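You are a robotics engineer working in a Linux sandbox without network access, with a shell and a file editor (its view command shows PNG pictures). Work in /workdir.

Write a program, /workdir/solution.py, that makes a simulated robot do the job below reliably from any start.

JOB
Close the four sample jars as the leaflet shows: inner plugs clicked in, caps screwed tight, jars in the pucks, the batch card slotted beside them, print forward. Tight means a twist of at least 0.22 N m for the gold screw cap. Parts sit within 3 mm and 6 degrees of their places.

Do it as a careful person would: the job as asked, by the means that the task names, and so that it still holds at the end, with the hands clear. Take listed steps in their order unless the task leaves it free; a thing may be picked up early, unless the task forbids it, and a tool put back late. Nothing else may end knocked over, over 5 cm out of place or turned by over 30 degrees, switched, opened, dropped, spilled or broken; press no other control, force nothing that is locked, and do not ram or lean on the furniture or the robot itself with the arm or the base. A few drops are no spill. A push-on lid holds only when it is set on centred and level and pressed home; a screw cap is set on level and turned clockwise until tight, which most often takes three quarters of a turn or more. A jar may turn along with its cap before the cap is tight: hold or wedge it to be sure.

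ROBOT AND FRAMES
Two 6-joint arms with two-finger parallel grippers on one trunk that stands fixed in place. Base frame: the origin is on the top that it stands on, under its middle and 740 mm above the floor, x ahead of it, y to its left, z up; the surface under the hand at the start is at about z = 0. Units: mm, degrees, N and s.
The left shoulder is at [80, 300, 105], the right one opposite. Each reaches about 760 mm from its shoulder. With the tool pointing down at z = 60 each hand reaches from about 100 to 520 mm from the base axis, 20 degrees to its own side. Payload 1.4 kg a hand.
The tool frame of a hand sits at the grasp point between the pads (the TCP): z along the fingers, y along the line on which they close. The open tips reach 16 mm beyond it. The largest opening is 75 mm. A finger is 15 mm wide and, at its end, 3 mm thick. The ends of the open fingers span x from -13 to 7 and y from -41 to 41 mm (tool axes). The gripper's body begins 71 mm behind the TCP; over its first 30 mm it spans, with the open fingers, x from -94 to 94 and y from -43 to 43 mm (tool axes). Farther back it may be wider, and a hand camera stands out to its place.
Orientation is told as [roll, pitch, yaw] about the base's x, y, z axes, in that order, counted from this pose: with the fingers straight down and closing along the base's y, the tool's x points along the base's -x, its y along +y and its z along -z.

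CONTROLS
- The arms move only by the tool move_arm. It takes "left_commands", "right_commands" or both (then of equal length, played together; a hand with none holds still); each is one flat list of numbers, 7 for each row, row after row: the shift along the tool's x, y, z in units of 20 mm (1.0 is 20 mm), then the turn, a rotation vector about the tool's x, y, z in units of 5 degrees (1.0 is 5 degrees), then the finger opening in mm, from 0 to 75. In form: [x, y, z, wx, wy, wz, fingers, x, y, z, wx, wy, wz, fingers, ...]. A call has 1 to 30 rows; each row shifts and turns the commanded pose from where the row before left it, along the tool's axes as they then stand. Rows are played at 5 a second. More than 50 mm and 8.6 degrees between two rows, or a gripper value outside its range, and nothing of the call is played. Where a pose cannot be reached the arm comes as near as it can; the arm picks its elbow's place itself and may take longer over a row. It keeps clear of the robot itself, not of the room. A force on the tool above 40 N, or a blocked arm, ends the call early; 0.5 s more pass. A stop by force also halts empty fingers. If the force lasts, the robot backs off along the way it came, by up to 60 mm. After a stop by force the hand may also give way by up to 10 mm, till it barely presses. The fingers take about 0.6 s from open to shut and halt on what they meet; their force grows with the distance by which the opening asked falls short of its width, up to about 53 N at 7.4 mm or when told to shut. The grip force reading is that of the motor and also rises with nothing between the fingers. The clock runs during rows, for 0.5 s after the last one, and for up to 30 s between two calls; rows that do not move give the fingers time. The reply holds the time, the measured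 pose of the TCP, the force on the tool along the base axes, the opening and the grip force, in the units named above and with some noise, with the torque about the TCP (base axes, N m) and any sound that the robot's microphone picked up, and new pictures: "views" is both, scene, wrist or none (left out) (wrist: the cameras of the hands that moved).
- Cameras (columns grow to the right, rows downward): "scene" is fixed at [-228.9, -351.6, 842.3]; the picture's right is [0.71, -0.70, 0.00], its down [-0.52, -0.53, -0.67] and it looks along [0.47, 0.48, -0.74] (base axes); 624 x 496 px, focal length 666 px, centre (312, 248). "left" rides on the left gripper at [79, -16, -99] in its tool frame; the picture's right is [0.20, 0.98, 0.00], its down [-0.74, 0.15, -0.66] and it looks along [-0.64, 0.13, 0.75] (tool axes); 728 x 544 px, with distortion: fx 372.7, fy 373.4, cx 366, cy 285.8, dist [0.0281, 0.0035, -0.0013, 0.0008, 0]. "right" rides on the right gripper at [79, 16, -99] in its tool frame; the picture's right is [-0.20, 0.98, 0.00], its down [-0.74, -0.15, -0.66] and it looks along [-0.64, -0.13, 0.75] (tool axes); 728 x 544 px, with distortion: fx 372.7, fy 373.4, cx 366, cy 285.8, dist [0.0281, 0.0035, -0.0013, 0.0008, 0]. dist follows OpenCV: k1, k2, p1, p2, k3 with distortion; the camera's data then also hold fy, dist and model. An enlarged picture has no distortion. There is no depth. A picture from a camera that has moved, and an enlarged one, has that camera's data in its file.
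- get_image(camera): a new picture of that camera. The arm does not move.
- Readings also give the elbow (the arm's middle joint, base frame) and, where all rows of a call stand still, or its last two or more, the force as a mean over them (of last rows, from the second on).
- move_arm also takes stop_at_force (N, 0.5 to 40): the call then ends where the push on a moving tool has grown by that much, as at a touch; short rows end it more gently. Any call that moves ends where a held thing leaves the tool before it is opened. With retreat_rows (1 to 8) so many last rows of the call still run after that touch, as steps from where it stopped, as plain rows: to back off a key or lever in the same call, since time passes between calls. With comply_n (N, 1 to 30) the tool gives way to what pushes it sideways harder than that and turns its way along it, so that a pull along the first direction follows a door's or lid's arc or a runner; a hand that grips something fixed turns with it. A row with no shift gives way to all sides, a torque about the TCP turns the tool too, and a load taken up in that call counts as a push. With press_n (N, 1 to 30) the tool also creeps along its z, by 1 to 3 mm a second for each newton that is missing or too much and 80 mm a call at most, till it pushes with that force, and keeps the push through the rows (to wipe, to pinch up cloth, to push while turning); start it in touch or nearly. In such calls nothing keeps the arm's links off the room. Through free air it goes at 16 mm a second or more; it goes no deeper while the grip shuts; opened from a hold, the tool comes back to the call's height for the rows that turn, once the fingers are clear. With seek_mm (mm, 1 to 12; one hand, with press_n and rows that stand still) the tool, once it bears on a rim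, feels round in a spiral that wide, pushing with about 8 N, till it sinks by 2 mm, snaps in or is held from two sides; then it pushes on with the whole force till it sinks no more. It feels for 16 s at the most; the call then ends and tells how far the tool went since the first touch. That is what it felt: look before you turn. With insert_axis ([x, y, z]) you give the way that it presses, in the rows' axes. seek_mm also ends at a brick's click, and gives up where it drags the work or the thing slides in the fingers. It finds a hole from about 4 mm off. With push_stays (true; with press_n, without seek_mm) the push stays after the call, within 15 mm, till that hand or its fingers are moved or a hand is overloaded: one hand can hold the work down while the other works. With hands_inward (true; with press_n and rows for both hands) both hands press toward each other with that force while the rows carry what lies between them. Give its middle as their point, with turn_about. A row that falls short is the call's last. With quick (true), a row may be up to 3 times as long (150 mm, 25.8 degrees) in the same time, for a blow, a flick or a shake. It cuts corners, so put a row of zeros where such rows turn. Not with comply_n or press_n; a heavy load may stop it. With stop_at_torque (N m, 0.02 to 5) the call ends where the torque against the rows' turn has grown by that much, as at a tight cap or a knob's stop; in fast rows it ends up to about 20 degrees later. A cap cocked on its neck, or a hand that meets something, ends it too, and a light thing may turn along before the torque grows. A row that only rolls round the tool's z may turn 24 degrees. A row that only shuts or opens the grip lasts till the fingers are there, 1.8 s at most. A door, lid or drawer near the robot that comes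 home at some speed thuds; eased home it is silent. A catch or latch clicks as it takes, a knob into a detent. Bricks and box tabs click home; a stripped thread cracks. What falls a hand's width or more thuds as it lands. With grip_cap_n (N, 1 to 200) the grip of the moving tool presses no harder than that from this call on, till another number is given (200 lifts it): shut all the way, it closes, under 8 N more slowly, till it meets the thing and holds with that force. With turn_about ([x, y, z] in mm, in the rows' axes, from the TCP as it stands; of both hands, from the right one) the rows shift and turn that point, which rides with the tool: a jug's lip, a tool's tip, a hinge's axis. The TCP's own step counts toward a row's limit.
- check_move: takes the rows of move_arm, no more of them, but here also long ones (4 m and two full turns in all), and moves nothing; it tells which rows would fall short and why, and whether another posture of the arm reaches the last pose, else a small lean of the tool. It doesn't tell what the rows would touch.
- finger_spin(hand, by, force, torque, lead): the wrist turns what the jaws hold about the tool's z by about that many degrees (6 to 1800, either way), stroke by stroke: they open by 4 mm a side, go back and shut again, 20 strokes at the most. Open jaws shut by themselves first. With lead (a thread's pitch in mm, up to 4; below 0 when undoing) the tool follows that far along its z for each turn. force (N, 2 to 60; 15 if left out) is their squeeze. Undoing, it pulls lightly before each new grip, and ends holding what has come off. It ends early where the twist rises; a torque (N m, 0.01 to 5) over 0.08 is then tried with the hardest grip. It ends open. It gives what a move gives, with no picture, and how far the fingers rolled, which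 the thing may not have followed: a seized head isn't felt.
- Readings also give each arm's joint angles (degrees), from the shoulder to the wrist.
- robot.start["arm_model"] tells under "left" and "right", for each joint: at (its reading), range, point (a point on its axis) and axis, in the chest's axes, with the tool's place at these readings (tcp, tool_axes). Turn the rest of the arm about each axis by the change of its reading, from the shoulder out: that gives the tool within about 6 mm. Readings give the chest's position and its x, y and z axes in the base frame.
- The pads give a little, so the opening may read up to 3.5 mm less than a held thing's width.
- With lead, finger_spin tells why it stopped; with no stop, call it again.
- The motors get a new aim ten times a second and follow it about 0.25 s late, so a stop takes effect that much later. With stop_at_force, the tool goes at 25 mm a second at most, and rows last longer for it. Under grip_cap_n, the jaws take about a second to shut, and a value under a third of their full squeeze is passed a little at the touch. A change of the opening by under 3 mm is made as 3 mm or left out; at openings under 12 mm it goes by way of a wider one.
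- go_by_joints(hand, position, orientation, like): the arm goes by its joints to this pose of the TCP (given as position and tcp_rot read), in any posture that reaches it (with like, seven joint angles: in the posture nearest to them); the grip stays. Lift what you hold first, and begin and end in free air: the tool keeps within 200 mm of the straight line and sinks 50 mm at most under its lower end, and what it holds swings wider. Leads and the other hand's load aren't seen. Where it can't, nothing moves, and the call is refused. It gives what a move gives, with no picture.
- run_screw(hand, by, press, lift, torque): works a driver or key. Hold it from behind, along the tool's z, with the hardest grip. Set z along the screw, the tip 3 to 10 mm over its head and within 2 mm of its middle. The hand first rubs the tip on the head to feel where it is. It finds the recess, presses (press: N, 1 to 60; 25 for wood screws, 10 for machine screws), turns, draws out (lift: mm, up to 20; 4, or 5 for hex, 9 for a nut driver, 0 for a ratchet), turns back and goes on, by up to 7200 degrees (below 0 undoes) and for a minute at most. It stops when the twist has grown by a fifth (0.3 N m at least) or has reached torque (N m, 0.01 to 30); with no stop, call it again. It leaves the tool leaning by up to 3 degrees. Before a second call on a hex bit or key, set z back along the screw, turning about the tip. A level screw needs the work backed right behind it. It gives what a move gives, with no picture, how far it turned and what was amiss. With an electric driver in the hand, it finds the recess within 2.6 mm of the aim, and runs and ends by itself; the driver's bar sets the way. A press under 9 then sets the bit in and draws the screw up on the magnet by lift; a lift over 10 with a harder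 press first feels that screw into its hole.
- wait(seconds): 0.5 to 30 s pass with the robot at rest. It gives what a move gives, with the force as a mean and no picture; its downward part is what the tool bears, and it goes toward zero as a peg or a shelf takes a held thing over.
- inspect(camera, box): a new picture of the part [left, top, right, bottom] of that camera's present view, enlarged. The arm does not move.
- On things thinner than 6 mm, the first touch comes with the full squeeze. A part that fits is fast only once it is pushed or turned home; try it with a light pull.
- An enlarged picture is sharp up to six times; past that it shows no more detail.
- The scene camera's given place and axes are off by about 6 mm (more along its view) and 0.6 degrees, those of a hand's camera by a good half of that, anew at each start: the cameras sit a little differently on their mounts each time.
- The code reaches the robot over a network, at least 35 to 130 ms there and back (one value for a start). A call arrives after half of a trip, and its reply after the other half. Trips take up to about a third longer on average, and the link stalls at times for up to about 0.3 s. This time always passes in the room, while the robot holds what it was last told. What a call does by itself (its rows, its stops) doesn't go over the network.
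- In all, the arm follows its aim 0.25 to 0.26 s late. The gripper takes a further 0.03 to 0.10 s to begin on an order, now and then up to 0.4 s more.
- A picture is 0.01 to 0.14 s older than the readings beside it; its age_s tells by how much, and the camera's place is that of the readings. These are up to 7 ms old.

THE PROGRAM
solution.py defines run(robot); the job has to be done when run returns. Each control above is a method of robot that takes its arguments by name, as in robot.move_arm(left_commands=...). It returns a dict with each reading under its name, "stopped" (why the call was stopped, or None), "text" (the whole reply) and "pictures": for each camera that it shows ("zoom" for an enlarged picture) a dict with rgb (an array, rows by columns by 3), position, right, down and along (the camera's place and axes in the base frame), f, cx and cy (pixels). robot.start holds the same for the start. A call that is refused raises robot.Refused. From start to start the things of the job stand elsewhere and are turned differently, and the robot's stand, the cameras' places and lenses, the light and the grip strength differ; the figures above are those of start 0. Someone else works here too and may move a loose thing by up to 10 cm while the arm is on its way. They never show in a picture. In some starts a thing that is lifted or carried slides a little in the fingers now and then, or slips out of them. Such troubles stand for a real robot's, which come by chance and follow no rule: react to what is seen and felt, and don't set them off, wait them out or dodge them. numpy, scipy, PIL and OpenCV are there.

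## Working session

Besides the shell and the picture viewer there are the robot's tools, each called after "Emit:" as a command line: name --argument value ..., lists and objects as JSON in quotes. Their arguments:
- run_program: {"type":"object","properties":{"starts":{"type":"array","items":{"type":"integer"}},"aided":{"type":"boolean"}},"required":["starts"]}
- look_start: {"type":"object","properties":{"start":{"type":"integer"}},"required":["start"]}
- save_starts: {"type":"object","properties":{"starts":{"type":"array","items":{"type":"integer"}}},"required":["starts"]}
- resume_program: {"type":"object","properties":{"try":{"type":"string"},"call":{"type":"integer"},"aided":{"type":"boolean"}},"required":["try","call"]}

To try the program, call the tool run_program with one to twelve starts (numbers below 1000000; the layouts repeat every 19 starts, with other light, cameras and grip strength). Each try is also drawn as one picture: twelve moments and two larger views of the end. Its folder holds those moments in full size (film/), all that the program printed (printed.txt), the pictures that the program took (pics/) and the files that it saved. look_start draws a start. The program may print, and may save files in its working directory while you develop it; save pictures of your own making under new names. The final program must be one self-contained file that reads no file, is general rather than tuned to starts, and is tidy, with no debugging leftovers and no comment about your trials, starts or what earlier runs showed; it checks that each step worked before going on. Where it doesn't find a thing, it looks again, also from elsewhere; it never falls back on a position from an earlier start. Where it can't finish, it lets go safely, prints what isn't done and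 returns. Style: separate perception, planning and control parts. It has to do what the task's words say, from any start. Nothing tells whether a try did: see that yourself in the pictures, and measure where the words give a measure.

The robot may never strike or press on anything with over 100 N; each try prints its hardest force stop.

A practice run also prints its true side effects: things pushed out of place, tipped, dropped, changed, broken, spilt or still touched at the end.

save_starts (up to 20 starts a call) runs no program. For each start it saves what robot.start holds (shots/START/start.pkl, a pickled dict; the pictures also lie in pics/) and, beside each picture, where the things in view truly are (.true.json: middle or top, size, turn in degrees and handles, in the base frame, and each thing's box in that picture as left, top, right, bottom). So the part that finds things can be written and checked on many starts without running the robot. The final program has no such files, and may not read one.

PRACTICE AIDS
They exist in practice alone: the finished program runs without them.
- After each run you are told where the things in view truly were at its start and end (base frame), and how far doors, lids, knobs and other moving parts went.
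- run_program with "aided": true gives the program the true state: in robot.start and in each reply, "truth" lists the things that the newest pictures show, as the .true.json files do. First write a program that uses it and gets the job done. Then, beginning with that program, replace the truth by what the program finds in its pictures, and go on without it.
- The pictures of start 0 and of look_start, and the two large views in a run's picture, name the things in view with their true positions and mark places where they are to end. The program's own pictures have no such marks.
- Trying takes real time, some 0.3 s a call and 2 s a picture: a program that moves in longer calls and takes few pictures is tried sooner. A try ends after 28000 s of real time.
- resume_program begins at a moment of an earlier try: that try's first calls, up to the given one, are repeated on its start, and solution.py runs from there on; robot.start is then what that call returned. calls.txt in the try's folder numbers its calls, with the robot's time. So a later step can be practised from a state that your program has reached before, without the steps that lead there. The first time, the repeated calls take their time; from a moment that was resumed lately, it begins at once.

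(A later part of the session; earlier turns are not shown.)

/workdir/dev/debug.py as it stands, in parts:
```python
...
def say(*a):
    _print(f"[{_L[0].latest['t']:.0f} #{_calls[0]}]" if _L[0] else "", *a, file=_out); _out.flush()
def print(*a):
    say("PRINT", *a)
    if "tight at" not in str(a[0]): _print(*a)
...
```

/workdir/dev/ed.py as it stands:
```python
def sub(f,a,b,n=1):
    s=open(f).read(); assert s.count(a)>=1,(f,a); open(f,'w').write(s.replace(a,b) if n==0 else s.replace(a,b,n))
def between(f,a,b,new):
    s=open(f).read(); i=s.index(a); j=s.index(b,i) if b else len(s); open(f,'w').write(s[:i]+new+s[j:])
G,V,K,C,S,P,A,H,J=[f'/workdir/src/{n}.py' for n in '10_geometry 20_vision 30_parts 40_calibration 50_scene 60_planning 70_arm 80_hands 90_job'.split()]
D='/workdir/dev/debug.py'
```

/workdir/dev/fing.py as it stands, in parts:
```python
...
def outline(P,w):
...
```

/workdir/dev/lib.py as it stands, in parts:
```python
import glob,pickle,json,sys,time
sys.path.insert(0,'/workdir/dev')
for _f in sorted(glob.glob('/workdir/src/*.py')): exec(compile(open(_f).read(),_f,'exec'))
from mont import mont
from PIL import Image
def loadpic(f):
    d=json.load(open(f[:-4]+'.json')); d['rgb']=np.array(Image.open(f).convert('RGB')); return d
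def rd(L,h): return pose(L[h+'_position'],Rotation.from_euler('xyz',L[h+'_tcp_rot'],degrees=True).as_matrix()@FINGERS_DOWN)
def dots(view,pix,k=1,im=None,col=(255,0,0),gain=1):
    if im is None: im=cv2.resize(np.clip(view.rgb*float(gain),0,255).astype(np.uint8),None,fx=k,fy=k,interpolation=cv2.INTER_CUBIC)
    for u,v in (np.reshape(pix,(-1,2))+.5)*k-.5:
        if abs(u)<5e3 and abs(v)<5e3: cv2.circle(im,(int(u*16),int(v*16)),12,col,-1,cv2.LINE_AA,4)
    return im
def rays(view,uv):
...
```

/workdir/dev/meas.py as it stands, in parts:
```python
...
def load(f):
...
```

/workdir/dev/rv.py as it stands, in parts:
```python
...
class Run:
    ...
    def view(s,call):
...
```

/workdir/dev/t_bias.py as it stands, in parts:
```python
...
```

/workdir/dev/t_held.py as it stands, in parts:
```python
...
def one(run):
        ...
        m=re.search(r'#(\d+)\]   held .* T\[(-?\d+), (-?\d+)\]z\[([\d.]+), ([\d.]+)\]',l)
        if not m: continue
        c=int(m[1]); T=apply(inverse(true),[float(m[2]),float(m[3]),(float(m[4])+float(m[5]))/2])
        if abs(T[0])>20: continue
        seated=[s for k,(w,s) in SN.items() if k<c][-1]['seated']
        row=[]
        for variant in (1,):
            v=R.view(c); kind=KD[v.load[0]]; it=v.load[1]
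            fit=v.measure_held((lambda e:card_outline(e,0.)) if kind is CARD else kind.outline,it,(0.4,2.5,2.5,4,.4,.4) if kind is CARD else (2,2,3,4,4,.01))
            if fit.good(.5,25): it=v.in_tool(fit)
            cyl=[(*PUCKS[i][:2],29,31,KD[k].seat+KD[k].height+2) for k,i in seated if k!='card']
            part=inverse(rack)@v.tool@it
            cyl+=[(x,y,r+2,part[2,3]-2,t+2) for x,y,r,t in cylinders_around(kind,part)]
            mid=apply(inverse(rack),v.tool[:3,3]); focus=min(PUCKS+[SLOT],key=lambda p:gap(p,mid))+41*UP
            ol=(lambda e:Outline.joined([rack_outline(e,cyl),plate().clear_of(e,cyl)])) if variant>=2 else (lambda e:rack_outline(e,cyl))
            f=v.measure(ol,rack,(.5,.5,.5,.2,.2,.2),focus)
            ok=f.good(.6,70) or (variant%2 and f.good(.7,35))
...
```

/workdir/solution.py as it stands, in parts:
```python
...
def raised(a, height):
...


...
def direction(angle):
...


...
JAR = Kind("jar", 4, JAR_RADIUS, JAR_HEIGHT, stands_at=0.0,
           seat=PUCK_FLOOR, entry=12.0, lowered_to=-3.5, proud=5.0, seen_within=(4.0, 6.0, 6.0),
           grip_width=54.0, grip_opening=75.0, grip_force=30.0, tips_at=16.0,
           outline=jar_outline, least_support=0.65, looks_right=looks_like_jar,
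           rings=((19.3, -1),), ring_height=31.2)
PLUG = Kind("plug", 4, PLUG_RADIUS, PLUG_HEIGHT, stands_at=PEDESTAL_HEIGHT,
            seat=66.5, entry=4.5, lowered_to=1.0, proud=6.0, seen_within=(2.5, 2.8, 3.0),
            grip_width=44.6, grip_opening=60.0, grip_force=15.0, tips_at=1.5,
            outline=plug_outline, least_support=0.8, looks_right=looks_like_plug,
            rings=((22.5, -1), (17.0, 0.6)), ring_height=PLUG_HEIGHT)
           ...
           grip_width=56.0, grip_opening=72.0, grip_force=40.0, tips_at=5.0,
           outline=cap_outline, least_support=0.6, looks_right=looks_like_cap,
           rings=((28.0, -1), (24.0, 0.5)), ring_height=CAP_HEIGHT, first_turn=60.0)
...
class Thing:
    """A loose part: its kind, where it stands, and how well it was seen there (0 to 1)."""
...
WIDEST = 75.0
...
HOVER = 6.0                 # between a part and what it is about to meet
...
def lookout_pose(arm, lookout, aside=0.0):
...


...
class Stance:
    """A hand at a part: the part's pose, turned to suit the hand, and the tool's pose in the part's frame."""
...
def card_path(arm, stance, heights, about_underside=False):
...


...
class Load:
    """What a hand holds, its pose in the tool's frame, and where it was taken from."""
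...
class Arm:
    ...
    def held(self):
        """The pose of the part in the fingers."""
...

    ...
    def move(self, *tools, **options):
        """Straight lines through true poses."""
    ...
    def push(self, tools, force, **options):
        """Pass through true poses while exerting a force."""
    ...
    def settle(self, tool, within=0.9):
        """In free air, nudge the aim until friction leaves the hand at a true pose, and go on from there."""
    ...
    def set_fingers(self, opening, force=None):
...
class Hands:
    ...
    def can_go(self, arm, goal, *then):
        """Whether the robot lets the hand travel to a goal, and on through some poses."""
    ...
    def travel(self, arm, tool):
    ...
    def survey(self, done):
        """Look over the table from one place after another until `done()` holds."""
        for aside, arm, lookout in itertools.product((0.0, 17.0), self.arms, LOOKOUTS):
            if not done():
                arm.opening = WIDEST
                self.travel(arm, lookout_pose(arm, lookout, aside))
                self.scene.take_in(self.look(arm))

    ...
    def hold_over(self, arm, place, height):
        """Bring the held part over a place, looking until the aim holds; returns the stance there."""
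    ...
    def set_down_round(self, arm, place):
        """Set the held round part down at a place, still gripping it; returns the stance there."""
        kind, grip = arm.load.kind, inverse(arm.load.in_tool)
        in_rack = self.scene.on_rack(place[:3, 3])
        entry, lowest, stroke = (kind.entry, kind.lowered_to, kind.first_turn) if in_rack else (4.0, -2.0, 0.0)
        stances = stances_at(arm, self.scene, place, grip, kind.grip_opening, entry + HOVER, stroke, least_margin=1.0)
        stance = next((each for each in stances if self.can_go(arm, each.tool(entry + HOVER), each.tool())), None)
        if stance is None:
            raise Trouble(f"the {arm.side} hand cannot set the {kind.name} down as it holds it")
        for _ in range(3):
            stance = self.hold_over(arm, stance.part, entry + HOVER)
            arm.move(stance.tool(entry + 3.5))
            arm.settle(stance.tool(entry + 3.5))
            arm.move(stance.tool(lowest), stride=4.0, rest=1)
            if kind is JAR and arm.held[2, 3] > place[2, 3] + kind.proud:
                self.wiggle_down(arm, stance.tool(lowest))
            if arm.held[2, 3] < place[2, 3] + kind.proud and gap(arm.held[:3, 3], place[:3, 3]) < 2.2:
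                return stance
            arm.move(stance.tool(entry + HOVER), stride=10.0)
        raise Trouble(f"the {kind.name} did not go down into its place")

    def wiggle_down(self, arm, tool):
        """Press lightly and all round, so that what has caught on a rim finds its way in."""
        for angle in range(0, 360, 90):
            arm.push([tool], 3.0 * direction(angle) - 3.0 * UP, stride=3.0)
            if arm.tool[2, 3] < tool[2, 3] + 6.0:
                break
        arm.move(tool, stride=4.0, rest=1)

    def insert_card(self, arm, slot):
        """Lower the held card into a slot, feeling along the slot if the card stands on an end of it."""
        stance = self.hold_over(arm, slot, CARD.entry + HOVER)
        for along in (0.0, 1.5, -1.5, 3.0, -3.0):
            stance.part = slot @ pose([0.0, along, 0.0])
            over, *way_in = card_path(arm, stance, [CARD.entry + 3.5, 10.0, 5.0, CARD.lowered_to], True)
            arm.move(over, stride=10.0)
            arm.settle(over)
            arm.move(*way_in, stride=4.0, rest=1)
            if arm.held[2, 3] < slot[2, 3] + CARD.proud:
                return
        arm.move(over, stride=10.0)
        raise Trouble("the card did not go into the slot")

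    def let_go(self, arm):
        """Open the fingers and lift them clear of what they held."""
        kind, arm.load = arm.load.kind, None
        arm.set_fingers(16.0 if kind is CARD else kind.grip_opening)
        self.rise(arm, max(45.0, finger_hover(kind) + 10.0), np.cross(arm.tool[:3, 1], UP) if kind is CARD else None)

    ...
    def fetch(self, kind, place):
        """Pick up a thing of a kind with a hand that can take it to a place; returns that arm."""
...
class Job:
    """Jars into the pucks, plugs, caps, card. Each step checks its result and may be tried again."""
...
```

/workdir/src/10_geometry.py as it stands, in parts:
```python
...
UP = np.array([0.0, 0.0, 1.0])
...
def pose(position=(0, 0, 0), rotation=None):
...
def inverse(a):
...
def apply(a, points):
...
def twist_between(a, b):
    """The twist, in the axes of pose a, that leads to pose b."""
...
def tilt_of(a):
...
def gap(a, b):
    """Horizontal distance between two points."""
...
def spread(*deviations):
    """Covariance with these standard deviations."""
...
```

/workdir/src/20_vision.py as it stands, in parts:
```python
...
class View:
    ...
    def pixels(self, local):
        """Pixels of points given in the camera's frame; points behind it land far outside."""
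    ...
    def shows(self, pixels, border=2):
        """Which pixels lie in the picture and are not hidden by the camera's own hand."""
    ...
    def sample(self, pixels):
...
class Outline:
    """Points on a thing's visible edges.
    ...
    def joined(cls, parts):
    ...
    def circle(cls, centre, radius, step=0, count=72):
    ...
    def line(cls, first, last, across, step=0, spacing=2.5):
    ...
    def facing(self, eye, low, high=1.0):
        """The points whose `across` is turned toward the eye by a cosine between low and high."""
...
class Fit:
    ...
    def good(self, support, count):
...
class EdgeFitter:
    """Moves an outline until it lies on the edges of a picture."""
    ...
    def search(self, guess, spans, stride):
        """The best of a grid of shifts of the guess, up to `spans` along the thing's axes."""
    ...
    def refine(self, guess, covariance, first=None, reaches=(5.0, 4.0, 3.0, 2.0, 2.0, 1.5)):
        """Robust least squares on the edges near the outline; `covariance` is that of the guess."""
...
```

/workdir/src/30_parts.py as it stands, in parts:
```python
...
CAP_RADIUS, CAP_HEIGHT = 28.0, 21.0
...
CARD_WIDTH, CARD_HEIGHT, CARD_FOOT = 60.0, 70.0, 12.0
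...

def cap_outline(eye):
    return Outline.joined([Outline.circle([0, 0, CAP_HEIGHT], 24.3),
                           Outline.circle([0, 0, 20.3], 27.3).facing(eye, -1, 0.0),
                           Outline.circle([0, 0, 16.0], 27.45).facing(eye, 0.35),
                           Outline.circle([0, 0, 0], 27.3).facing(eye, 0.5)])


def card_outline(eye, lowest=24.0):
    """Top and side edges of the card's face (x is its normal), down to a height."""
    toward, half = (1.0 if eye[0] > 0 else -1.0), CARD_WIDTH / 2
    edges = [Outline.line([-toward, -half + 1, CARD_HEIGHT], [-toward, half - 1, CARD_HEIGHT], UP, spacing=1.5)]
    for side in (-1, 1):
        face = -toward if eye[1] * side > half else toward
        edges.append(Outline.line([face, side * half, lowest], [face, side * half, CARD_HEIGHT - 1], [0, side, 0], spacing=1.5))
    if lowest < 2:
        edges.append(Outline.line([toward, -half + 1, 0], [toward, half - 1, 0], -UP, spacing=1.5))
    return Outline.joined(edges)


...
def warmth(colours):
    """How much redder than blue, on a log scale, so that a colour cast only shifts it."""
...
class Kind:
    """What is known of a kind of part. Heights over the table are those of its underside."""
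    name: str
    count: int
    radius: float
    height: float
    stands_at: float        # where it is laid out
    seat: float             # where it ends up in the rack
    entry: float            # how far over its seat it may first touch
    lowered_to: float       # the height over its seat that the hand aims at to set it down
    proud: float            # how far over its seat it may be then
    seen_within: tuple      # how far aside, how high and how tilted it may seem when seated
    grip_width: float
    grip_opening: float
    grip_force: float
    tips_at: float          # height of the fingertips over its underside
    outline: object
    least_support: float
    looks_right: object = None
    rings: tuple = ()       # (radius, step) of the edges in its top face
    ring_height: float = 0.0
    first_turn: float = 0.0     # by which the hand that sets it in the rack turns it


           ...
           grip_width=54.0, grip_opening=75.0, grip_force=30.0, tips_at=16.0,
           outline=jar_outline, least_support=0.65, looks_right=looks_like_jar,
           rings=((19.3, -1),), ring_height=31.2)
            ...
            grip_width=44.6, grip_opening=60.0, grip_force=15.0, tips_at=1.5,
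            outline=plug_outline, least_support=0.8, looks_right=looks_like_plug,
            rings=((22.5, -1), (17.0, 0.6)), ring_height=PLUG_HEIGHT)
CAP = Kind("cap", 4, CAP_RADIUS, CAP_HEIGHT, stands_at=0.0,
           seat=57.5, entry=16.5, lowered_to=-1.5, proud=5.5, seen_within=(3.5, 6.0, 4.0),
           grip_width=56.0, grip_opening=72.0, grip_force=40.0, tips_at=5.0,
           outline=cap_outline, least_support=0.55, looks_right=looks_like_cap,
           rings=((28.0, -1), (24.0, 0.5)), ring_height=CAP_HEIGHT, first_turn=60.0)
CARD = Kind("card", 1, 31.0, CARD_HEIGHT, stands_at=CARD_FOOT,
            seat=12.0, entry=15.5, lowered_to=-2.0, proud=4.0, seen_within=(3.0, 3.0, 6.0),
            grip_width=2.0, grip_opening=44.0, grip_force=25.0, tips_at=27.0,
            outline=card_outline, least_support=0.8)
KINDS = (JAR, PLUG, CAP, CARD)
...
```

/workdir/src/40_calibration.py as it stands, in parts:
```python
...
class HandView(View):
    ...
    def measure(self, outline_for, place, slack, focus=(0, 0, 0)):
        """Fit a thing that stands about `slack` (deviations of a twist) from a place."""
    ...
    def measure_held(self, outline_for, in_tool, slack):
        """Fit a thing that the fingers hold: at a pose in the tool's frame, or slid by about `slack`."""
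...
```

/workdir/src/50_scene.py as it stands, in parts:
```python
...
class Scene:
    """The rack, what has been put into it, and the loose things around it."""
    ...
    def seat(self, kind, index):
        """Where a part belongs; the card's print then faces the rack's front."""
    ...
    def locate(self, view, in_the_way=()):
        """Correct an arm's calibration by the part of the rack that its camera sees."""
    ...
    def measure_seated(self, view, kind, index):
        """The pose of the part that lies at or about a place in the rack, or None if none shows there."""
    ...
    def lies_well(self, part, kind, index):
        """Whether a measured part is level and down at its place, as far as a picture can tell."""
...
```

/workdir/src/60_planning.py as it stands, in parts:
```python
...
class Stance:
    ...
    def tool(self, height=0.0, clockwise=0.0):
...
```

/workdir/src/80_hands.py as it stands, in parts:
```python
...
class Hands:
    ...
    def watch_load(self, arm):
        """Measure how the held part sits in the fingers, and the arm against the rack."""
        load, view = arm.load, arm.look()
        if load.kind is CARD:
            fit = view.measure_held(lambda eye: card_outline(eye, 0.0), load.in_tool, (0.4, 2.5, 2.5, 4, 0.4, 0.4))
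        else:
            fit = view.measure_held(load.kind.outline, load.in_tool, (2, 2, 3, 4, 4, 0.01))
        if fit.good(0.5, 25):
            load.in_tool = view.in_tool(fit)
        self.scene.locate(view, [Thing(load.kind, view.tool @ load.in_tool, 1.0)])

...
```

```bash
cd /workdir/dev && cat > t_c317.py <<'E'
from rv import *
R=Run('028_start23'); v=R.view(317); it=v.load[1]; slack=(2,2,3,4,4,.01)
fitter, guess, spans = EdgeFitter(v, CAP.outline), v.tool_in_camera @ it, 2.5 * np.array(slack[:3])
unmoved = fitter.refine(guess, spread(*slack) / 9.0, reaches=(3.0, 2.0, 2.0, 1.5))
first=fitter.search(guess, spans, spans.max() / 8)
slid = fitter.refine(guess, spread(*slack), first)
print(twist_between(guess,first))
ims=[]
for f in (unmoved,slid):
    print(f.support,f.count,twist_between(guess,f.in_camera))
    pix=v.pixels(apply(f.in_camera,CAP.outline(inverse(f.in_camera)[:3,3]).points))
    im=dots(v,pix[v.shows(pix)],4); ims.append(im[int(215*4):int(385*4),int(270*4):int(480*4)])
print(pix.mean(0))
m=(pix.mean(0)*4).astype(int)
ims=[dots(v,v.pixels(apply(f.in_camera,CAP.outline(inverse(f.in_camera)[:3,3]).points)),4)[m[1]-350:m[1]+350,m[0]-400:m[0]+400] for f in (unmoved,slid)]
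Image.fromarray(np.hstack(ims)).save('/workdir/v/a.png')
E
python3 t_c317.py
```

```text
[ 4.69 -0.94 -5.62  0.    0.    0.  ]
0.6165413533834586 82 [-0.82 -1.47  0.08 -0.78 -0.68  0.  ]
0.6428571428571429 90 [ 3.   -0.8  -4.83 -0.8   2.91 -0.  ]
[367.66 239.75]
```

View /workdir/v/a.png

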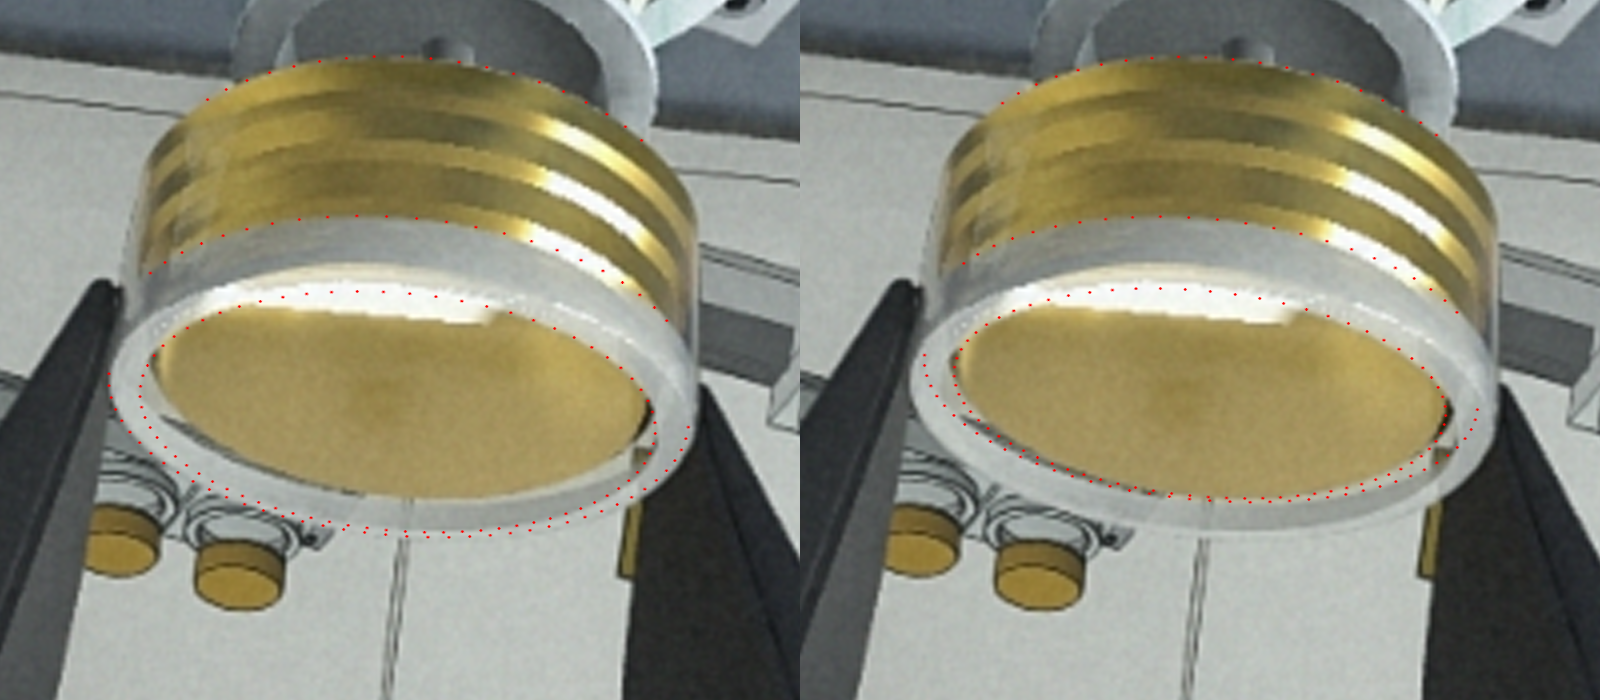

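```bash
cd /workdir/dev && cat > t_capedge.py <<'E'
from rv import *
rows=[]
for run in sys.argv[1:]:
    R=Run(run)
    for v0 in R.VIEWS:
        if not(v0[7] and v0[7][0]=='cap'): continue
        v=R.view(v0[0]); fit=v.measure_held(CAP.outline,v.load[1],(2,2,3,4,4,.01))
        if fit.support<.75: continue
        eye=inverse(fit.in_camera)[:3,3]
        for lo,hi in((-1,-.85),(-.85,-.5),(-.5,-.1)):
            o=Outline.circle([0,0,17],24.0).facing(eye,lo,hi); rs=np.arange(-4,4,.1)
            col=v.sample(v.pixels(apply(fit.in_camera,o.points[:,None]+rs[:,None]*o.across[:,None])))
            k=np.gradient(warmth(col),axis=1).argmin(1)
            t=eye-o.points; slope=-((t*o.across).sum(1))/t[:,2]
            rows.append((lo,np.median(rs[k]),np.median(slope),np.mean(abs(rs[k]-np.median(rs[k]))<.4)))
r=np.array(rows)
for lo in(-1,-.85,-.5):
    m=r[:,0]==lo; print(lo,m.sum(),np.percentile(r[m,1],[10,25,50,75,90]),'slope',np.percentile(r[m,2],[10,50,90]),'agree',np.percentile(r[m,3],[10,50,90]))
p=np.polyfit(r[:,2],r[:,1],1)
for _ in range(3):
    m=abs(r[:,1]-np.polyval(p,r[:,2]))<.5; p=np.polyfit(r[m,2],r[m,1],1)
print('z',17+p[0],'r',24+p[1],m.mean())
E
python3 t_capedge.py 028_start19 028_start20 028_start22 028_start24 028_start26 028_start27 028_start29 028_start30 028_start31 028_start32
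```

```text
-1 90 [-0.62 -0.3   0.1   0.38  0.7 ] slope [1.33 1.38 3.  ] agree [0.27 0.6  0.88]
-0.85 90 [-0.5  -0.2   0.08  0.2   0.5 ] slope [0.89 0.95 2.05] agree [0.33 0.69 1.  ]
-0.5 90 [-0.3  -0.25 -0.15 -0.01  0.2 ] slope [0.35 0.4  0.85] agree [0.5  0.73 0.91]
z 16.905646840997147 r 24.046401921897825 0.8333333333333334
```

```bash
cd /workdir/dev && python3 - <<'E'
from ed import *
sub(K,'''                           Outline.circle([0, 0, 16.0], 27.45)''','''                           Outline.circle([0, 0, 16.9], 24.05).facing(eye, -1, -0.3),
                           Outline.circle([0, 0, 16.0], 27.45)''')
E
python3 t_c317.py; RUNS="028_start19 028_start20 028_start22 028_start23 028_start24 028_start26 028_start27 028_start29 028_start30 028_start31 028_start32"; python3 t_held.py $RUNS | grep cap; python3 t_bias.py | grep -v "^jar\|^plug\|^card"; python3 t_survey.py c $RUNS | grep cap | cut -c1-150
```

```text
[-0.94 -0.94  0.    0.    0.    0.  ]
0.6036585365853658 99 [-0.81 -1.4   0.18 -0.63 -0.89  0.  ]
0.5828220858895705 95 [-1.6  -1.94  0.79 -1.33 -0.92  0.  ]
[366.36 249.18]
cap R 94 var 0 ok 94 mean [ 0.23  0.31 -0.3 ] sd [0.9  0.47 0.72] xy 50/90/max [0.54 1.06 8.16]
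cap r 16 var 0 ok 0 mean [-0.04  1.05  0.23] sd [0.88 1.01 0.69] xy 50/90/max [1.41 2.48 3.91]
cap 94 median ray/side/up [ 0.39  0.07 -0.06] mad [0.45 0.39 0.25]
0 35 25 [ 0.72 -0.17  0.1 ]
35 42 17 [ 0.48  0.1  -0.  ]
42 50 49 [ 0.23  0.19 -0.1 ]
50 90 3 [-0.37  0.37 -0.26]
[[ 10.43  -0.57  -1.67  30.54  76.    23.   333.  ]]
  cap 1:57 2:45 3:44 | 1:39 2:50 3:54 | 1:42 10:68 | 10:64  FALSE  0.40s
  cap 3:65 4:59 5:47 11:53 12:42 | 1:74 2:55 3:57 12:51 13:63 | 1:60 2:57 3:56 5:46 11:51 12:54 | 0:49 1:46 2:47 3:46 4:52 10:57 11:53 12:48 13:54 20:
  cap 1:40 2:50 3:48 12:71 13:75 | 1:43 2:46 11:72 12:68 13:71 | (13)  FALSE 2:128,-245/50 13:260,-267/70 0.39s
  cap 1:39 2:48 3:47 12:71 13:67 14:64 | 14:74 | 13:68 14:55 | 10:63 13:45 14:68  FALSE  0.26s
  cap 1:67 2:47 3:59 5:52 | 1:43 2:45 | 0:47 1:44 2:45 3:47 4:54 | 0:47 1:40  FALSE  0.29s
  cap 2:68 3:70 (4) | 1:64 2:49 3:63 5:38 | 0:53 1:47 2:45 3:50 4:49 | 1:43  FALSE  0.29s
  cap 1:40 2:45 12:74 14:64 | 14:80 | 1:43 2:50 12:68 13:68 14:56 | 13:65 14:67  FALSE  0.28s
  cap 1:46 2:43 3:46 | 1:45 2:51 | 1:42 | 10:69  FALSE  0.26s
  cap 1:41 13:68 14:56 | 14:68 | 0:43 1:41 10:63 11:66 12:56 13:65 (14) | 10:56 13:47 14:64  FALSE  0.26s
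  cap (1) 2:48 3:54 | 1:42 2:52 | 0:41 1:41 10:72 | 10:65  FALSE  0.38s
  cap 1:54 2:44 | (1) 2:45 | 1:42 2:58 | (1) 2:50 3:48  FALSE  0.38s
```

```bash
cd /workdir/dev && python3 - <<'E'
from ed import *
between(K,'def cap_outline','def card_outline','''def cap_outline(eye):
    """The clear rim of the cap; from close by, the edges of its gold inside can be told from these."""
    edges = [Outline.circle([0, 0, CAP_HEIGHT], 24.3),
             Outline.circle([0, 0, 20.3], 27.3).facing(eye, -1, 0.0),
             Outline.circle([0, 0, 16.0], 27.45).facing(eye, 0.35)]
    if np.linalg.norm(eye) < 200.0:
        edges += [Outline.circle([0, 0, 16.9], 24.05).facing(eye, -1, -0.3),
                  Outline.circle([0, 0, 0], 27.3).facing(eye, 0.5)]
    return Outline.joined(edges)


''')
sub(K,'outline=cap_outline, least_support=0.55,','outline=cap_outline, least_support=0.6,')
E
cat > t_conf.py <<'E'
# re-run the confirm / seated measurements of runs: python3 t_conf.py kind run...
from rv import *
import re
KD={k.name:k for k in KINDS}; kind=KD[sys.argv[1]]; A=[];B=[]
for run in sys.argv[2:]:
    R=Run(run); SN=pickle.load(open(R.dir+'log.pkl','rb'))[3]; sc=Scene(); sc.rack=list(SN.values())[0][1]['rack']
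    for l in open(R.dir+'dev.txt'):
        m=re.search(r'#(\d+)\]   confirm %s True ([\d.]+)/\d+ \S+ \[(.*?)\]'%kind.name,l)
        if m:
            v=R.view(int(m[1])); sc.seated=[(KD[k],i) for k,i in [s for c,(w,s) in SN.items() if c<int(m[1])][-1]['seated']]; sc.locate(v)
            p=pose(np.array(m[3].split(),float)); f=v.measure(kind.outline,p,(3,3,.3,.2,.2,.01))
            A.append((float(m[2]),f.support,np.linalg.norm(inverse(f.in_camera)[:3,3]),*twist_between(p,v.pose@f.in_camera)[:3]))
        m=re.search(r'#(\d+)\]   seated %s ([\d.]+)/\d+ \S+ \[(.*?)\] T\[(-?\d+), (-?\d+)\]z\[([\d.]+)'%kind.name,l)
        if m:
            v=R.view(int(m[1])); sc.seated=[(KD[k],i) for k,i in [s for c,(w,s) in SN.items() if c<int(m[1])][-1]['seated']]
            i=min(range(4),key=lambda i:gap(sc.seat(kind,i)[:3,3],v.tool[:3,3])); sc.seated.append((kind,i)); sc.locate(v); p=sc.measure_seated(v,kind,i)
            if p is None: print('none',run,m[1]); continue
            t=twist_between(sc.seat(kind,i),p); B.append((np.hypot(*t[:2]),t[2]+kind.seat-float(m[6]),tilt_of(p),sc.lies_well(p,kind,i)))
A=np.array(A);B=np.array(B)
print('confirm old/new support, dist, shift',len(A)); print(np.percentile(A,[0,10,50,90,100],axis=0))
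print('seated aside, dz, tilt, ok',len(B)); print(np.percentile(B,[0,10,50,90,100],axis=0))
E
RUNS="028_start19 028_start20 028_start22 028_start23 028_start24 028_start26 028_start27 028_start29 028_start30 028_start31 028_start32"; python3 t_conf.py cap $RUNS;  python3 t_survey.py c $RUNS | grep cap | cut -c1-150
```

```text
confirm old/new support, dist, shift 92
[[  0.7    0.52 150.61  -1.9   -1.14  -1.3 ]
 [  0.77   0.75 156.35  -1.15  -0.19  -0.54]
 [  0.88   0.86 176.9   -0.46   0.59   0.57]
 [  0.95   0.93 207.02   0.65   1.51   1.52]
 [  0.97   0.98 215.47   3.98   3.41   2.95]]
seated aside, dz, tilt, ok 89
[[ 0.16 -0.9   0.19  1.  ]
 [ 0.38 -0.62  0.28  1.  ]
 [ 0.88 -0.29  0.54  1.  ]
 [ 1.4   0.22  1.17  1.  ]
 [ 2.95  0.87  2.24  1.  ]]
  cap 1:63 2:63 3:55 | 1:46 2:55 3:48 | 1:53 10:74 | 10:73  FALSE  0.33s
  cap 3:82 4:71 5:65 11:46 (12) | 1:77 2:69 3:69 (12) (13) | 1:72 2:67 3:75 5:45 11:53 | 0:63 1:64 2:55 3:61 4:57 10:50 11:51 13:52 20:63  FALSE  0.17
  cap 1:55 2:56 3:52 12:80 13:73 | 1:54 11:76 12:72 13:78 | (13)  FALSE 2:128,-244/53 13:259,-267/79 0.20s
  cap 1:46 2:53 3:47 12:77 13:67 | 14:75 | 13:75 (14) | 10:73 13:58 14:77  FALSE  0.23s
  cap 1:74 2:65 3:78 5:47 | 1:63 2:55 | 0:64 1:64 2:56 3:61 4:55 | 1:56  FALSE  0.27s
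  cap 2:78 3:79 4:53 | 1:74 2:66 3:79 5:48 | 0:62 1:67 2:58 3:63 4:53 | 1:62  FALSE  0.29s
  cap 1:53 2:51 12:79 14:70 | 14:79 | 1:54 2:57 12:73 13:78 14:52 | 13:70 14:71  FALSE  0.27s
  cap 1:65 2:59 3:54 | 1:50 2:55 | 1:61 | 10:79  FALSE  0.27s
  cap 1:50 13:76 (14) | 14:77 | 0:50 1:57 10:62 11:73 12:51 13:62 14:47 | 10:72 13:61 14:75  FALSE  0.24s
  cap 1:49 2:52 3:49 | 1:57 2:54 | 0:48 1:54 10:75 | 10:74  FALSE  0.25s
  cap 1:70 2:63 3:59 | 1:53 2:54 | 1:63 | 1:54 2:56  FALSE  0.23s
```

```bash
cd /workdir/dev && python3 - <<'E'
from ed import *
sub('t_conf.py',"            A.append(","            if f.support<.68: print(run,m[1],m[2],f.support,twist_between(p,v.pose@f.in_camera)); pix=v.pixels(apply(f.in_camera,kind.outline(inverse(f.in_camera)[:3,3]).points)); c=(pix.mean(0)*4).astype(int); IM.append(cv2.copyMakeBorder(dots(v,pix,4),400,400,400,400,0)[c[1]+100:c[1]+700,c[0]+100:c[0]+700])\n            A.append(")
sub('t_conf.py',"A=[];B=[]","A=[];B=[];IM=[]")
open('t_conf.py','a').write("if IM: Image.fromarray(np.hstack(IM[:3])).save('/workdir/v/a.png')\n")
E
RUNS="028_start19 028_start20 028_start22 028_start23 028_start24 028_start26 028_start27 028_start29 028_start30 028_start31 028_start32"; python3 t_conf.py cap $RUNS | head -8
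```

```text
028_start27 352 0.74 0.5797872340425532 [-0.63  0.48  0.98 -1.17 -0.69  0.  ]
028_start30 518 0.77 0.5185185185185185 [-1.42  0.87  2.12 -2.11  0.36  0.03]
confirm old/new support, dist, shift 92
[[  0.7    0.52 150.61  -1.9   -1.14  -1.3 ]
 [  0.77   0.75 156.35  -1.15  -0.19  -0.54]
 [  0.88   0.86 176.9   -0.46   0.59   0.57]
 [  0.95   0.93 207.02   0.65   1.51   1.52]
 [  0.97   0.98 215.47   3.98   3.41   2.95]]
```

View /workdir/v/a.png

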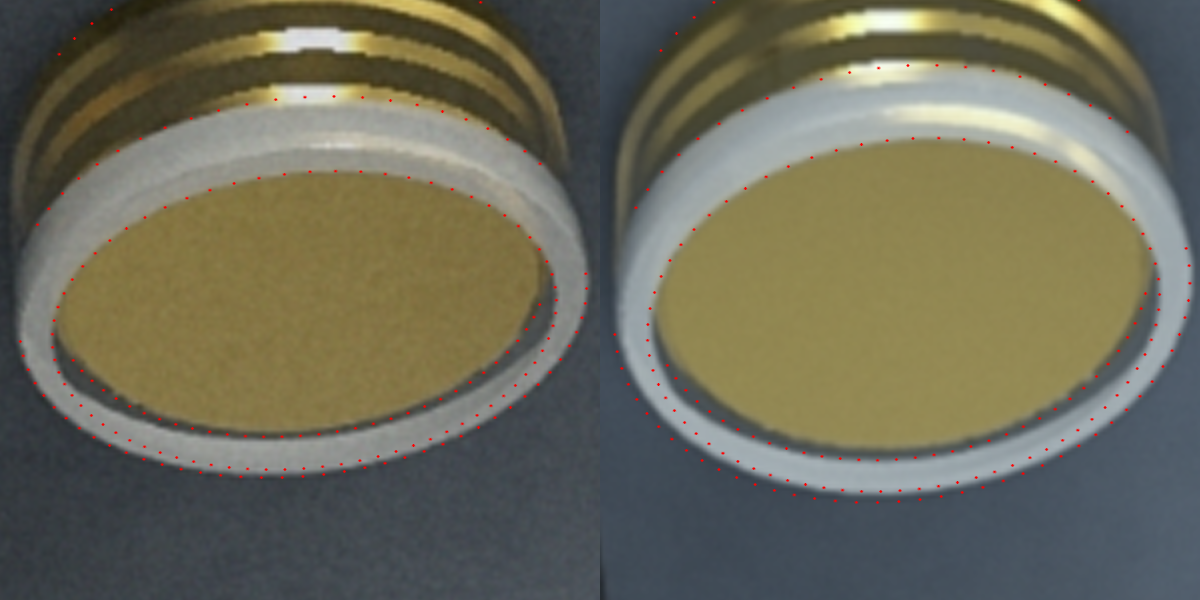

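```bash
cd /workdir/dev && python3 - <<'E'
from ed import *
between(K,'def cap_outline','def card_outline','''def cap_outline(eye):
    return Outline.joined([Outline.circle([0, 0, CAP_HEIGHT], 24.3),
                           Outline.circle([0, 0, 20.3], 27.3).facing(eye, -1, 0.0),
                           Outline.circle([0, 0, 16.0], 27.45).facing(eye, 0.35)])


def held_cap_outline(eye):
    """Against a light background the rim shows poorly, so the edges of the gold are taken too."""
    return Outline.joined([cap_outline(eye), Outline.circle([0, 0, 16.9], 24.05).facing(eye, -1, -0.3),
                           Outline.circle([0, 0, 0], 27.3).facing(eye, 0.5)])


''')
sub(K,'''    if lowest < 2:
        edges.append(Outline.line([toward, -half + 1, 0], [toward, half - 1, 0], -UP, spacing=1.5))
    return Outline.joined(edges)
''','''    return Outline.joined(edges)


def held_card_outline(eye):
    toward, half = (1.0 if eye[0] > 0 else -1.0), CARD_WIDTH / 2
    return Outline.joined([card_outline(eye, 0.0),
                           Outline.line([toward, -half + 1, 0], [toward, half - 1, 0], -UP, spacing=1.5)])
''')
sub(K,'''    outline: object
    least_support: float
''','''    outline: object
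    held_outline: object
    least_support: float
    slides_by: tuple = (2, 2, 3, 4, 4, 0.01)    # in the fingers, as deviations of a twist
''')
sub(K,'outline=jar_outline, least','outline=jar_outline, held_outline=jar_outline, least')
sub(K,'outline=plug_outline, least','outline=plug_outline, held_outline=plug_outline, least')
sub(K,'outline=cap_outline, least','outline=cap_outline, held_outline=held_cap_outline, least')
sub(K,'outline=card_outline, least_support=0.8)','outline=card_outline, held_outline=held_card_outline, least_support=0.8,\n            slides_by=(0.4, 2.5, 2.5, 4, 0.4, 0.4))')
between(H,'        if load.kind is CARD:\n            fit = view.measure_held','        if fit.good(0.5, 25)','        fit = view.measure_held(load.kind.held_outline, load.in_tool, load.kind.slides_by)\n')
sub('t_held.py',"(lambda e:card_outline(e,0.)) if kind is CARD else kind.outline,it,(0.4,2.5,2.5,4,.4,.4) if kind is CARD else (2,2,3,4,4,.01))","kind.held_outline,it,kind.slides_by)")
E
RUNS="028_start19 028_start20 028_start22 028_start23 028_start24 028_start26 028_start27 028_start29 028_start30 028_start31 028_start32"; python3 t_conf.py cap $RUNS;  python3 t_conf.py plug $RUNS; python3 t_conf.py jar $RUNS
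```

```text
confirm old/new support, dist, shift 92
[[  0.7    0.69 150.18  -1.83  -1.14  -1.32]
 [  0.77   0.77 156.34  -1.18  -0.2   -0.4 ]
 [  0.88   0.88 176.88  -0.53   0.59   0.66]
 [  0.95   0.95 207.02   0.65   1.52   1.44]
 [  0.97   0.98 215.47   4.13   3.44   3.17]]
seated aside, dz, tilt, ok 89
[[ 0.08 -1.71  0.08  1.  ]
 [ 0.43 -0.56  0.2   1.  ]
 [ 0.93 -0.13  0.42  1.  ]
 [ 1.37  0.21  0.75  1.  ]
 [ 2.83  0.39  1.79  1.  ]]
confirm old/new support, dist, shift 88
[[  0.79   0.76 144.86  -0.92  -2.12  -0.63]
 [  0.88   0.88 148.63  -0.14  -0.35  -0.01]
 [  0.92   0.92 175.39   0.02   0.03   0.26]
 [  0.96   0.97 204.96   0.35   0.22   0.62]
 [  1.     1.   211.43   2.45   0.85   1.2 ]]
seated aside, dz, tilt, ok 44
[[ 0.29 -0.08  0.36  1.  ]
 [ 0.53  0.12  0.38  1.  ]
 [ 0.8   0.37  0.5   1.  ]
 [ 1.11  0.49  0.64  1.  ]
 [ 1.3   0.74  0.81  1.  ]]
confirm old/new support, dist, shift 92
[[  0.85   0.85 171.17  -0.52  -0.99  -0.12]
 [  0.89   0.89 175.92  -0.28  -0.13   0.04]
 [  0.92   0.92 199.08  -0.05  -0.01   0.3 ]
 [  0.95   0.95 220.16   0.03   0.07   0.67]
 [  0.96   0.96 229.62   1.39   0.29   1.46]]
seated aside, dz, tilt, ok 44
[[ 0.1  -0.35  0.03  1.  ]
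 [ 0.32 -0.07  0.07  1.  ]
 [ 0.7   0.13  0.21  1.  ]
 [ 0.99  0.35  0.37  1.  ]
 [ 1.07  0.7   0.5   1.  ]]
```

```bash
cd /workdir/dev && python3 - <<'E'
from ed import *
sub(K,'grip_force=15.0, tips_at=1.5,','grip_force=15.0, tips_at=2.4,')
sub(H,'''            if not done():
                arm.opening = WIDEST
                self.travel(arm, lookout_pose(arm, lookout, aside))
''','''            tool = lookout_pose(arm, lookout, aside)
            if not done() and self.can_go(arm, tool):
                arm.opening = WIDEST
                self.travel(arm, tool)
''')
sub(H,'''            if kind is JAR and arm.held''','''            if kind is not PLUG and arm.held''')
between(H,'    def wiggle_down','    def insert_card','''    def wiggle_down(self, arm, tool):
        """Bear down lightly and push to all sides, so that what has caught on a rim finds its way in."""
        for force, angle in itertools.product((2.5, 4.0), range(0, 360, 90)):
            height = arm.tool[2, 3] - tool[2, 3]
            if height > 8.0:
                arm.push([raised(tool, height - 2.0)], force * direction(angle) - 2.0 * UP, stride=3.0)
        arm.move(tool, stride=4.0, rest=1)

''')
sub(H,'''            arm.move(*way_in, stride=4.0, rest=1)
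''','''            arm.move(*way_in, stride=4.0, rest=1)
            if arm.held[2, 3] > slot[2, 3] + CARD.proud:
                self.wiggle_down(arm, way_in[-1])
''')
sub(H,'''        """Open the fingers and lift them clear of what they held."""
        kind, arm.load = arm.load.kind, None
''','''        """Ease the grip, open the fingers and lift them clear of what they held."""
        kind, arm.load = arm.load.kind, None
        arm.set_fingers(arm.width + 3.5)
''')
E
cat > resume.py <<'E'


# ---- dev only: take up a logged run at the beginning of one of its attempts
import json as _json
from PIL import Image as _Image
def restore(robot, run, call):
    folder = f"/workdir/runs/{run}/"
    start, _, _, snaps = pickle.load(open(folder + "log.pkl", "rb"))
    what, s = snaps[call]
    start["pictures"] = {h: dict(_json.load(open(folder + f"pics/000_{h}.json")), rgb=np.array(_Image.open(folder + f"pics/000_{h}.png").convert("RGB"))) for h in ("left", "right")}
    class Proxy:
        def __getattr__(self, name): return start if name == "start" else getattr(robot, name)
    job = Job(Proxy()); kinds = {k.name: k for k in KINDS}; sc = job.scene
    job.link.latest = s["latest"]; _L[0] = job.link; _calls[0] = call
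    for arm, a in zip(job.hands.arms, s["arms"]):
        arm.calibration.state, arm.calibration.covariance, arm.calibration.angles = a["state"], a["covariance"], a["angles"]
        arm.aim, arm.opening, arm.parked, arm.tool_in_camera = a["aim"], a["opening"], a["parked"], a["tool_in_camera"]
        arm.load = a["load"] and Load(kinds[a["load"][0]], *a["load"][1:])
    sc.rack, sc.emptied = s["rack"], s["emptied"]
    sc.things = [Thing(kinds[k], p, q) for k, p, q in s["things"]]; sc.seated = [(kinds[k], i) for k, i in s["seated"]]
    say("RESUMED", what)
    return job
def experiment(f):
    global _run
    _run = f
E
cat > x_card.py <<'E'
@experiment
def _x(robot):
    job = restore(robot, "028_start32", 657); H = job.hands; slot = job.scene.seat(CARD, 0)
    arm = H.fetch(CARD, slot)
    for dx, dy in [(0, 0), (1.5, 0), (-1.5, 0), (3, 0), (-3, 0), (0, 1.5), (0, -1.5), (0, 3), (0, -3), (2, 2), (-2, -2), (2, -2), (-2, 2), (0, 0), (4.5, 0), (0, -4.5)]:
        stance = H.hold_over(arm, slot, CARD.entry + HOVER)
        stance.part = slot @ pose([dx, dy, 0])
        over, *way_in = card_path(arm, stance, [CARD.entry + 3.5, 10.0, 5.0, CARD.lowered_to], True)
        arm.move(over, stride=10.0); arm.settle(over)
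        arm.move(*way_in, stride=4.0, rest=1)
        first = twist_between(slot, arm.held); n = _calls[0]
        if arm.held[2, 3] > slot[2, 3] + CARD.proud: H.wiggle_down(arm, way_in[-1])
        say("RESULT", dx, dy, first[:3], "->", twist_between(slot, arm.held)[:3], _calls[0] - n)
        arm.move(*card_path(arm, Stance(0, slot, stance.grip), [10.0, 25.0], True), stride=6.0)
E
cat > yaws.py <<'E'
import re,sys,glob
for pat in sys.argv[1:]:
  for f in sorted(glob.glob(f'/workdir/runs/{pat}*/dev.txt')):
    out=[];held=None
    for l in open(f):
        if '== the' in l: plug='plug' in l; held=None
        if 'tips at' in l: tips=l.split()[-1]
        m=re.search(r'held .* t(\d+) T.*t(\d+)y(-?\d+)',l)
        if m and plug: held=int(m[3])
        m=re.search(r'down \[(.*?)\]',l)
        if m: z=m[1].split()[2]
        m=re.search(r'seated plug.*T.*z\[([\d.]+).*t(\d+)y(-?\d+)',l)
        if m and held is not None: out.append(f'{tips}/{z}:{(int(m[3])-held+180)%360-180}'+(f'(t{m[2]})' if int(m[2])>1 else '')); held=None
    print(f.split('/')[-2],'  '.join(out))
E
python3 yaws.py 028; cd .. && cat build.sh && sh build.sh dev/debug.py dev/resume.py dev/x_card.py && python3 -c "import ast;ast.parse(open('solution.py').read())"
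```

```text
028_start19 1.4/2.5:0  0.5/3.:0  0.3/2.4:-1  2.5/1.5:-3
028_start20 0.8/3.9:-1  0.3/4.1:3  -0.8/4.2:0  -1.2/5.5:2
028_start22 -0.3/4.2:-1  0.3/3.2:0  1.0/2.5:-1
028_start23 1.5/2.5:1  0.7/2.3:-1  -0.4/3.6:1  1.0/2.2:0
028_start24 1.2/3.:0  0.6/4.2:4  0.6/3.3:-7  1.7/2.2:0
028_start26 0.5/4.6:-2  1.0/3.4:-9  -0.4/4.2:10  1.6/2.:-1
028_start27 0.9/3.6:8  1.2/3.3:1  0.8/3.2:-20  0.4/4.4:0
028_start28 1.9/4.6:2  -0.6/4.9:6  2.3/1.7:0
028_start29 1.6/3.6:1  0.8/3.:-1  0.9/3.1:-5  2.8/1.:0
028_start30 0.4/4.2:-3  0.8/3.4:1  -0.5/4.2:2  0.5/3.4:-7
028_start31 0.6/3.4:0  0.5/3.2:2  1.2/2.7:-1  0.3/3.7:-21
028_start32 0.7/3.7:-2  1.6/2.3:-2  1.4/2.2:0  1.7/3.2:-2
#!/bin/sh
# usage: sh build.sh [extra files appended for experiments]
cd /workdir && cat src/*.py "$@" > solution.py && python3 -c "import ast;ast.parse(open('solution.py').read())" && wc -l solution.py
2141 solution.py
```

Emit:
resume_program --try "028_start32" --call 657 --aided true

```text
start 32: the program ran to its end; ended at 1341 s after 225 calls; force stops 0; side effects: sj card is still touched; picture: runs/034_start32/film.png
truly, at the start (base frame, mm): sample jar middle [295.0, 91.0, 21.0], turned -120.0 degrees; sample jar middle [303.0, 207.0, 21.0], turned -102.0 degrees; sample jar middle [119.0, 110.0, 21.0], turned 134.0 degrees; sample jar middle [296.0, -7.0, 21.0], turned 9.0 degrees; batch card middle [450.0, -233.0, 47.0], turned -112.0 degrees; white inner plug middle [276.0, 398.0, 24.0], turned -107.0 degrees; gold screw cap middle [182.0, -62.0, 11.0], turned 31.0 degrees; white inner plug middle [257.0, 335.0, 24.0], turned -107.0 degrees; gold screw cap middle [126.0, -173.0, 11.0], turned -26.0 degrees; white inner plug middle [339.0, 379.0, 24.0], turned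 -107.0 degrees; gold screw cap middle [276.0, -86.0, 11.0], turned -88.0 degrees; white inner plug middle [320.0, 316.0, 24.0], turned -107.0 degrees; gold screw cap middle [222.0, -180.0, 11.0], turned -98.0 degrees; card stand middle [450.0, -233.0, 14.0], turned -112.0 degrees; plug board middle [298.0, 357.0, 10.0], turned -107.0 degrees; leaflet middle [649.0, 95.0, 133.0], turned -89.0 degrees
truly, at the end (base frame, mm): sample jar middle [421.0, 182.0, 51.0], turned 71.0 degrees; sample jar middle [419.0, 267.0, 51.0], turned 166.0 degrees; sample jar middle [419.0, 97.0, 51.0], turned 11.0 degrees; sample jar middle [420.0, 15.0, 51.0], turned 106.0 degrees; batch card middle [422.0, -71.0, 76.0], turned -90.0 degrees; gold screw cap middle [419.0, 267.0, 68.0], turned 67.0 degrees; gold screw cap middle [420.0, 15.0, 68.0], turned -148.0 degrees; gold screw cap middle [421.0, 182.0, 68.0], turned -87.0 degrees; gold screw cap middle [419.0, 97.0, 68.0], turned -60.0 degrees; card stand middle [450.0, -233.0, 14.0], turned -112.0 degrees; plug board middle [298.0, 357.0, 10.0], turned -107.0 degrees; leaflet middle [649.0, 95.0, 133.0], turned -89.0 degrees
```

```bash
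cd /workdir; grep -v "held" runs/034_start32/dev.txt | cut -c1-160
```

```text
[1016 #657] RESUMED the batch card
[1023 #659] PLAN right card [ 433.9 -234.2   12. ] -> [409.8 -72.   12. ] merit 10.0 lean 10 grip [-0.  -3.1 44.8] heading 55 
[1028 #661]   confirm card True 1.00/99 R0.86/159 [ 432.2 -234.1   12. ] moved [-1.8  0.1  0. ] T[450, -233]z[12.0, 82.0]t0y-112
[1030 #663]   confirm card True 1.00/99 R0.80/113 [ 431.8 -233.8   12. ] moved [-0.4  0.3  0. ] T[450, -233]z[12.0, 82.0]t0y-112
[1040 #670]   grip w 1.3 29.1
[1040 #670]   tips at 27.5
[1051 #677] RESULT 0 0 [-0.3 -0.  -0.4] -> [-0.3 -0.  -0.4] 0
[1059 #684]   WIGGLE
[1073 #690] RESULT 1.5 0 [ 1.4  0.2 13. ] -> [-0.5 -0.8 -0.4] 6
[1083 #699] RESULT -1.5 0 [-0.9  1.4  0.7] -> [-0.9  1.4  0.7] 0
[1093 #708]   WIGGLE
[1098 #711] RESULT 3 0 [ 3.6  1.5 14.9] -> [ 8.4  3.7 -4.3] 3
[1112 #724]   WIGGLE
[1128 #731] RESULT -3 0 [-2.4  0.8 14.8] -> [-0.7  0.9 -0.3] 7
[1139 #741]   WIGGLE
[1155 #748] RESULT 0 1.5 [ 0.3  3.  12.4] -> [-0.8  1.3 -0.8] 7
[1167 #759] RESULT 0 -1.5 [-0.4 -1.4 -0. ] -> [-0.4 -1.4 -0. ] 0
[1177 #768]   WIGGLE
[1191 #774] RESULT 0 3 [ 0.4  4.  13. ] -> [-0.6  1.7 -0.2] 6
[1202 #785]   WIGGLE
[1216 #791] RESULT 0 -3 [ 0.5 -3.  13.5] -> [ 0.2 -1.7  0.2] 6
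[1226 #800]   WIGGLE
[1232 #803] RESULT 2 2 [ 3.2  2.9 14.7] -> [ 8.9  6.3 -3.2] 3
[1242 #813] RESULT -2 -2 [-0.1 -1.2  0.2] -> [-0.1 -1.2  0.2] 0
[1255 #825] RESULT 2 -2 [ 0.2 -1.9 -0.5] -> [ 0.2 -1.9 -0.5] 0
[1265 #834]   WIGGLE
[1286 #842] RESULT -2 2 [-2.6  1.3 14.4] -> [-0.1  0.1  0.8] 8
[1294 #849] RESULT 0 0 [-0.4 -0.5 -0.3] -> [-0.4 -0.5 -0.3] 0
[1308 #862]   WIGGLE
[1313 #865] RESULT 4.5 0 [ 5.3 -0.  14.3] -> [ 8.9  2.5 -2.4] 3
[1323 #874]   WIGGLE
[1339 #881] RESULT 0 -4.5 [ 1.  -3.6 13. ] -> [ 0.2 -2.  -0.2] 7
[1341 #882] END real 1597
```

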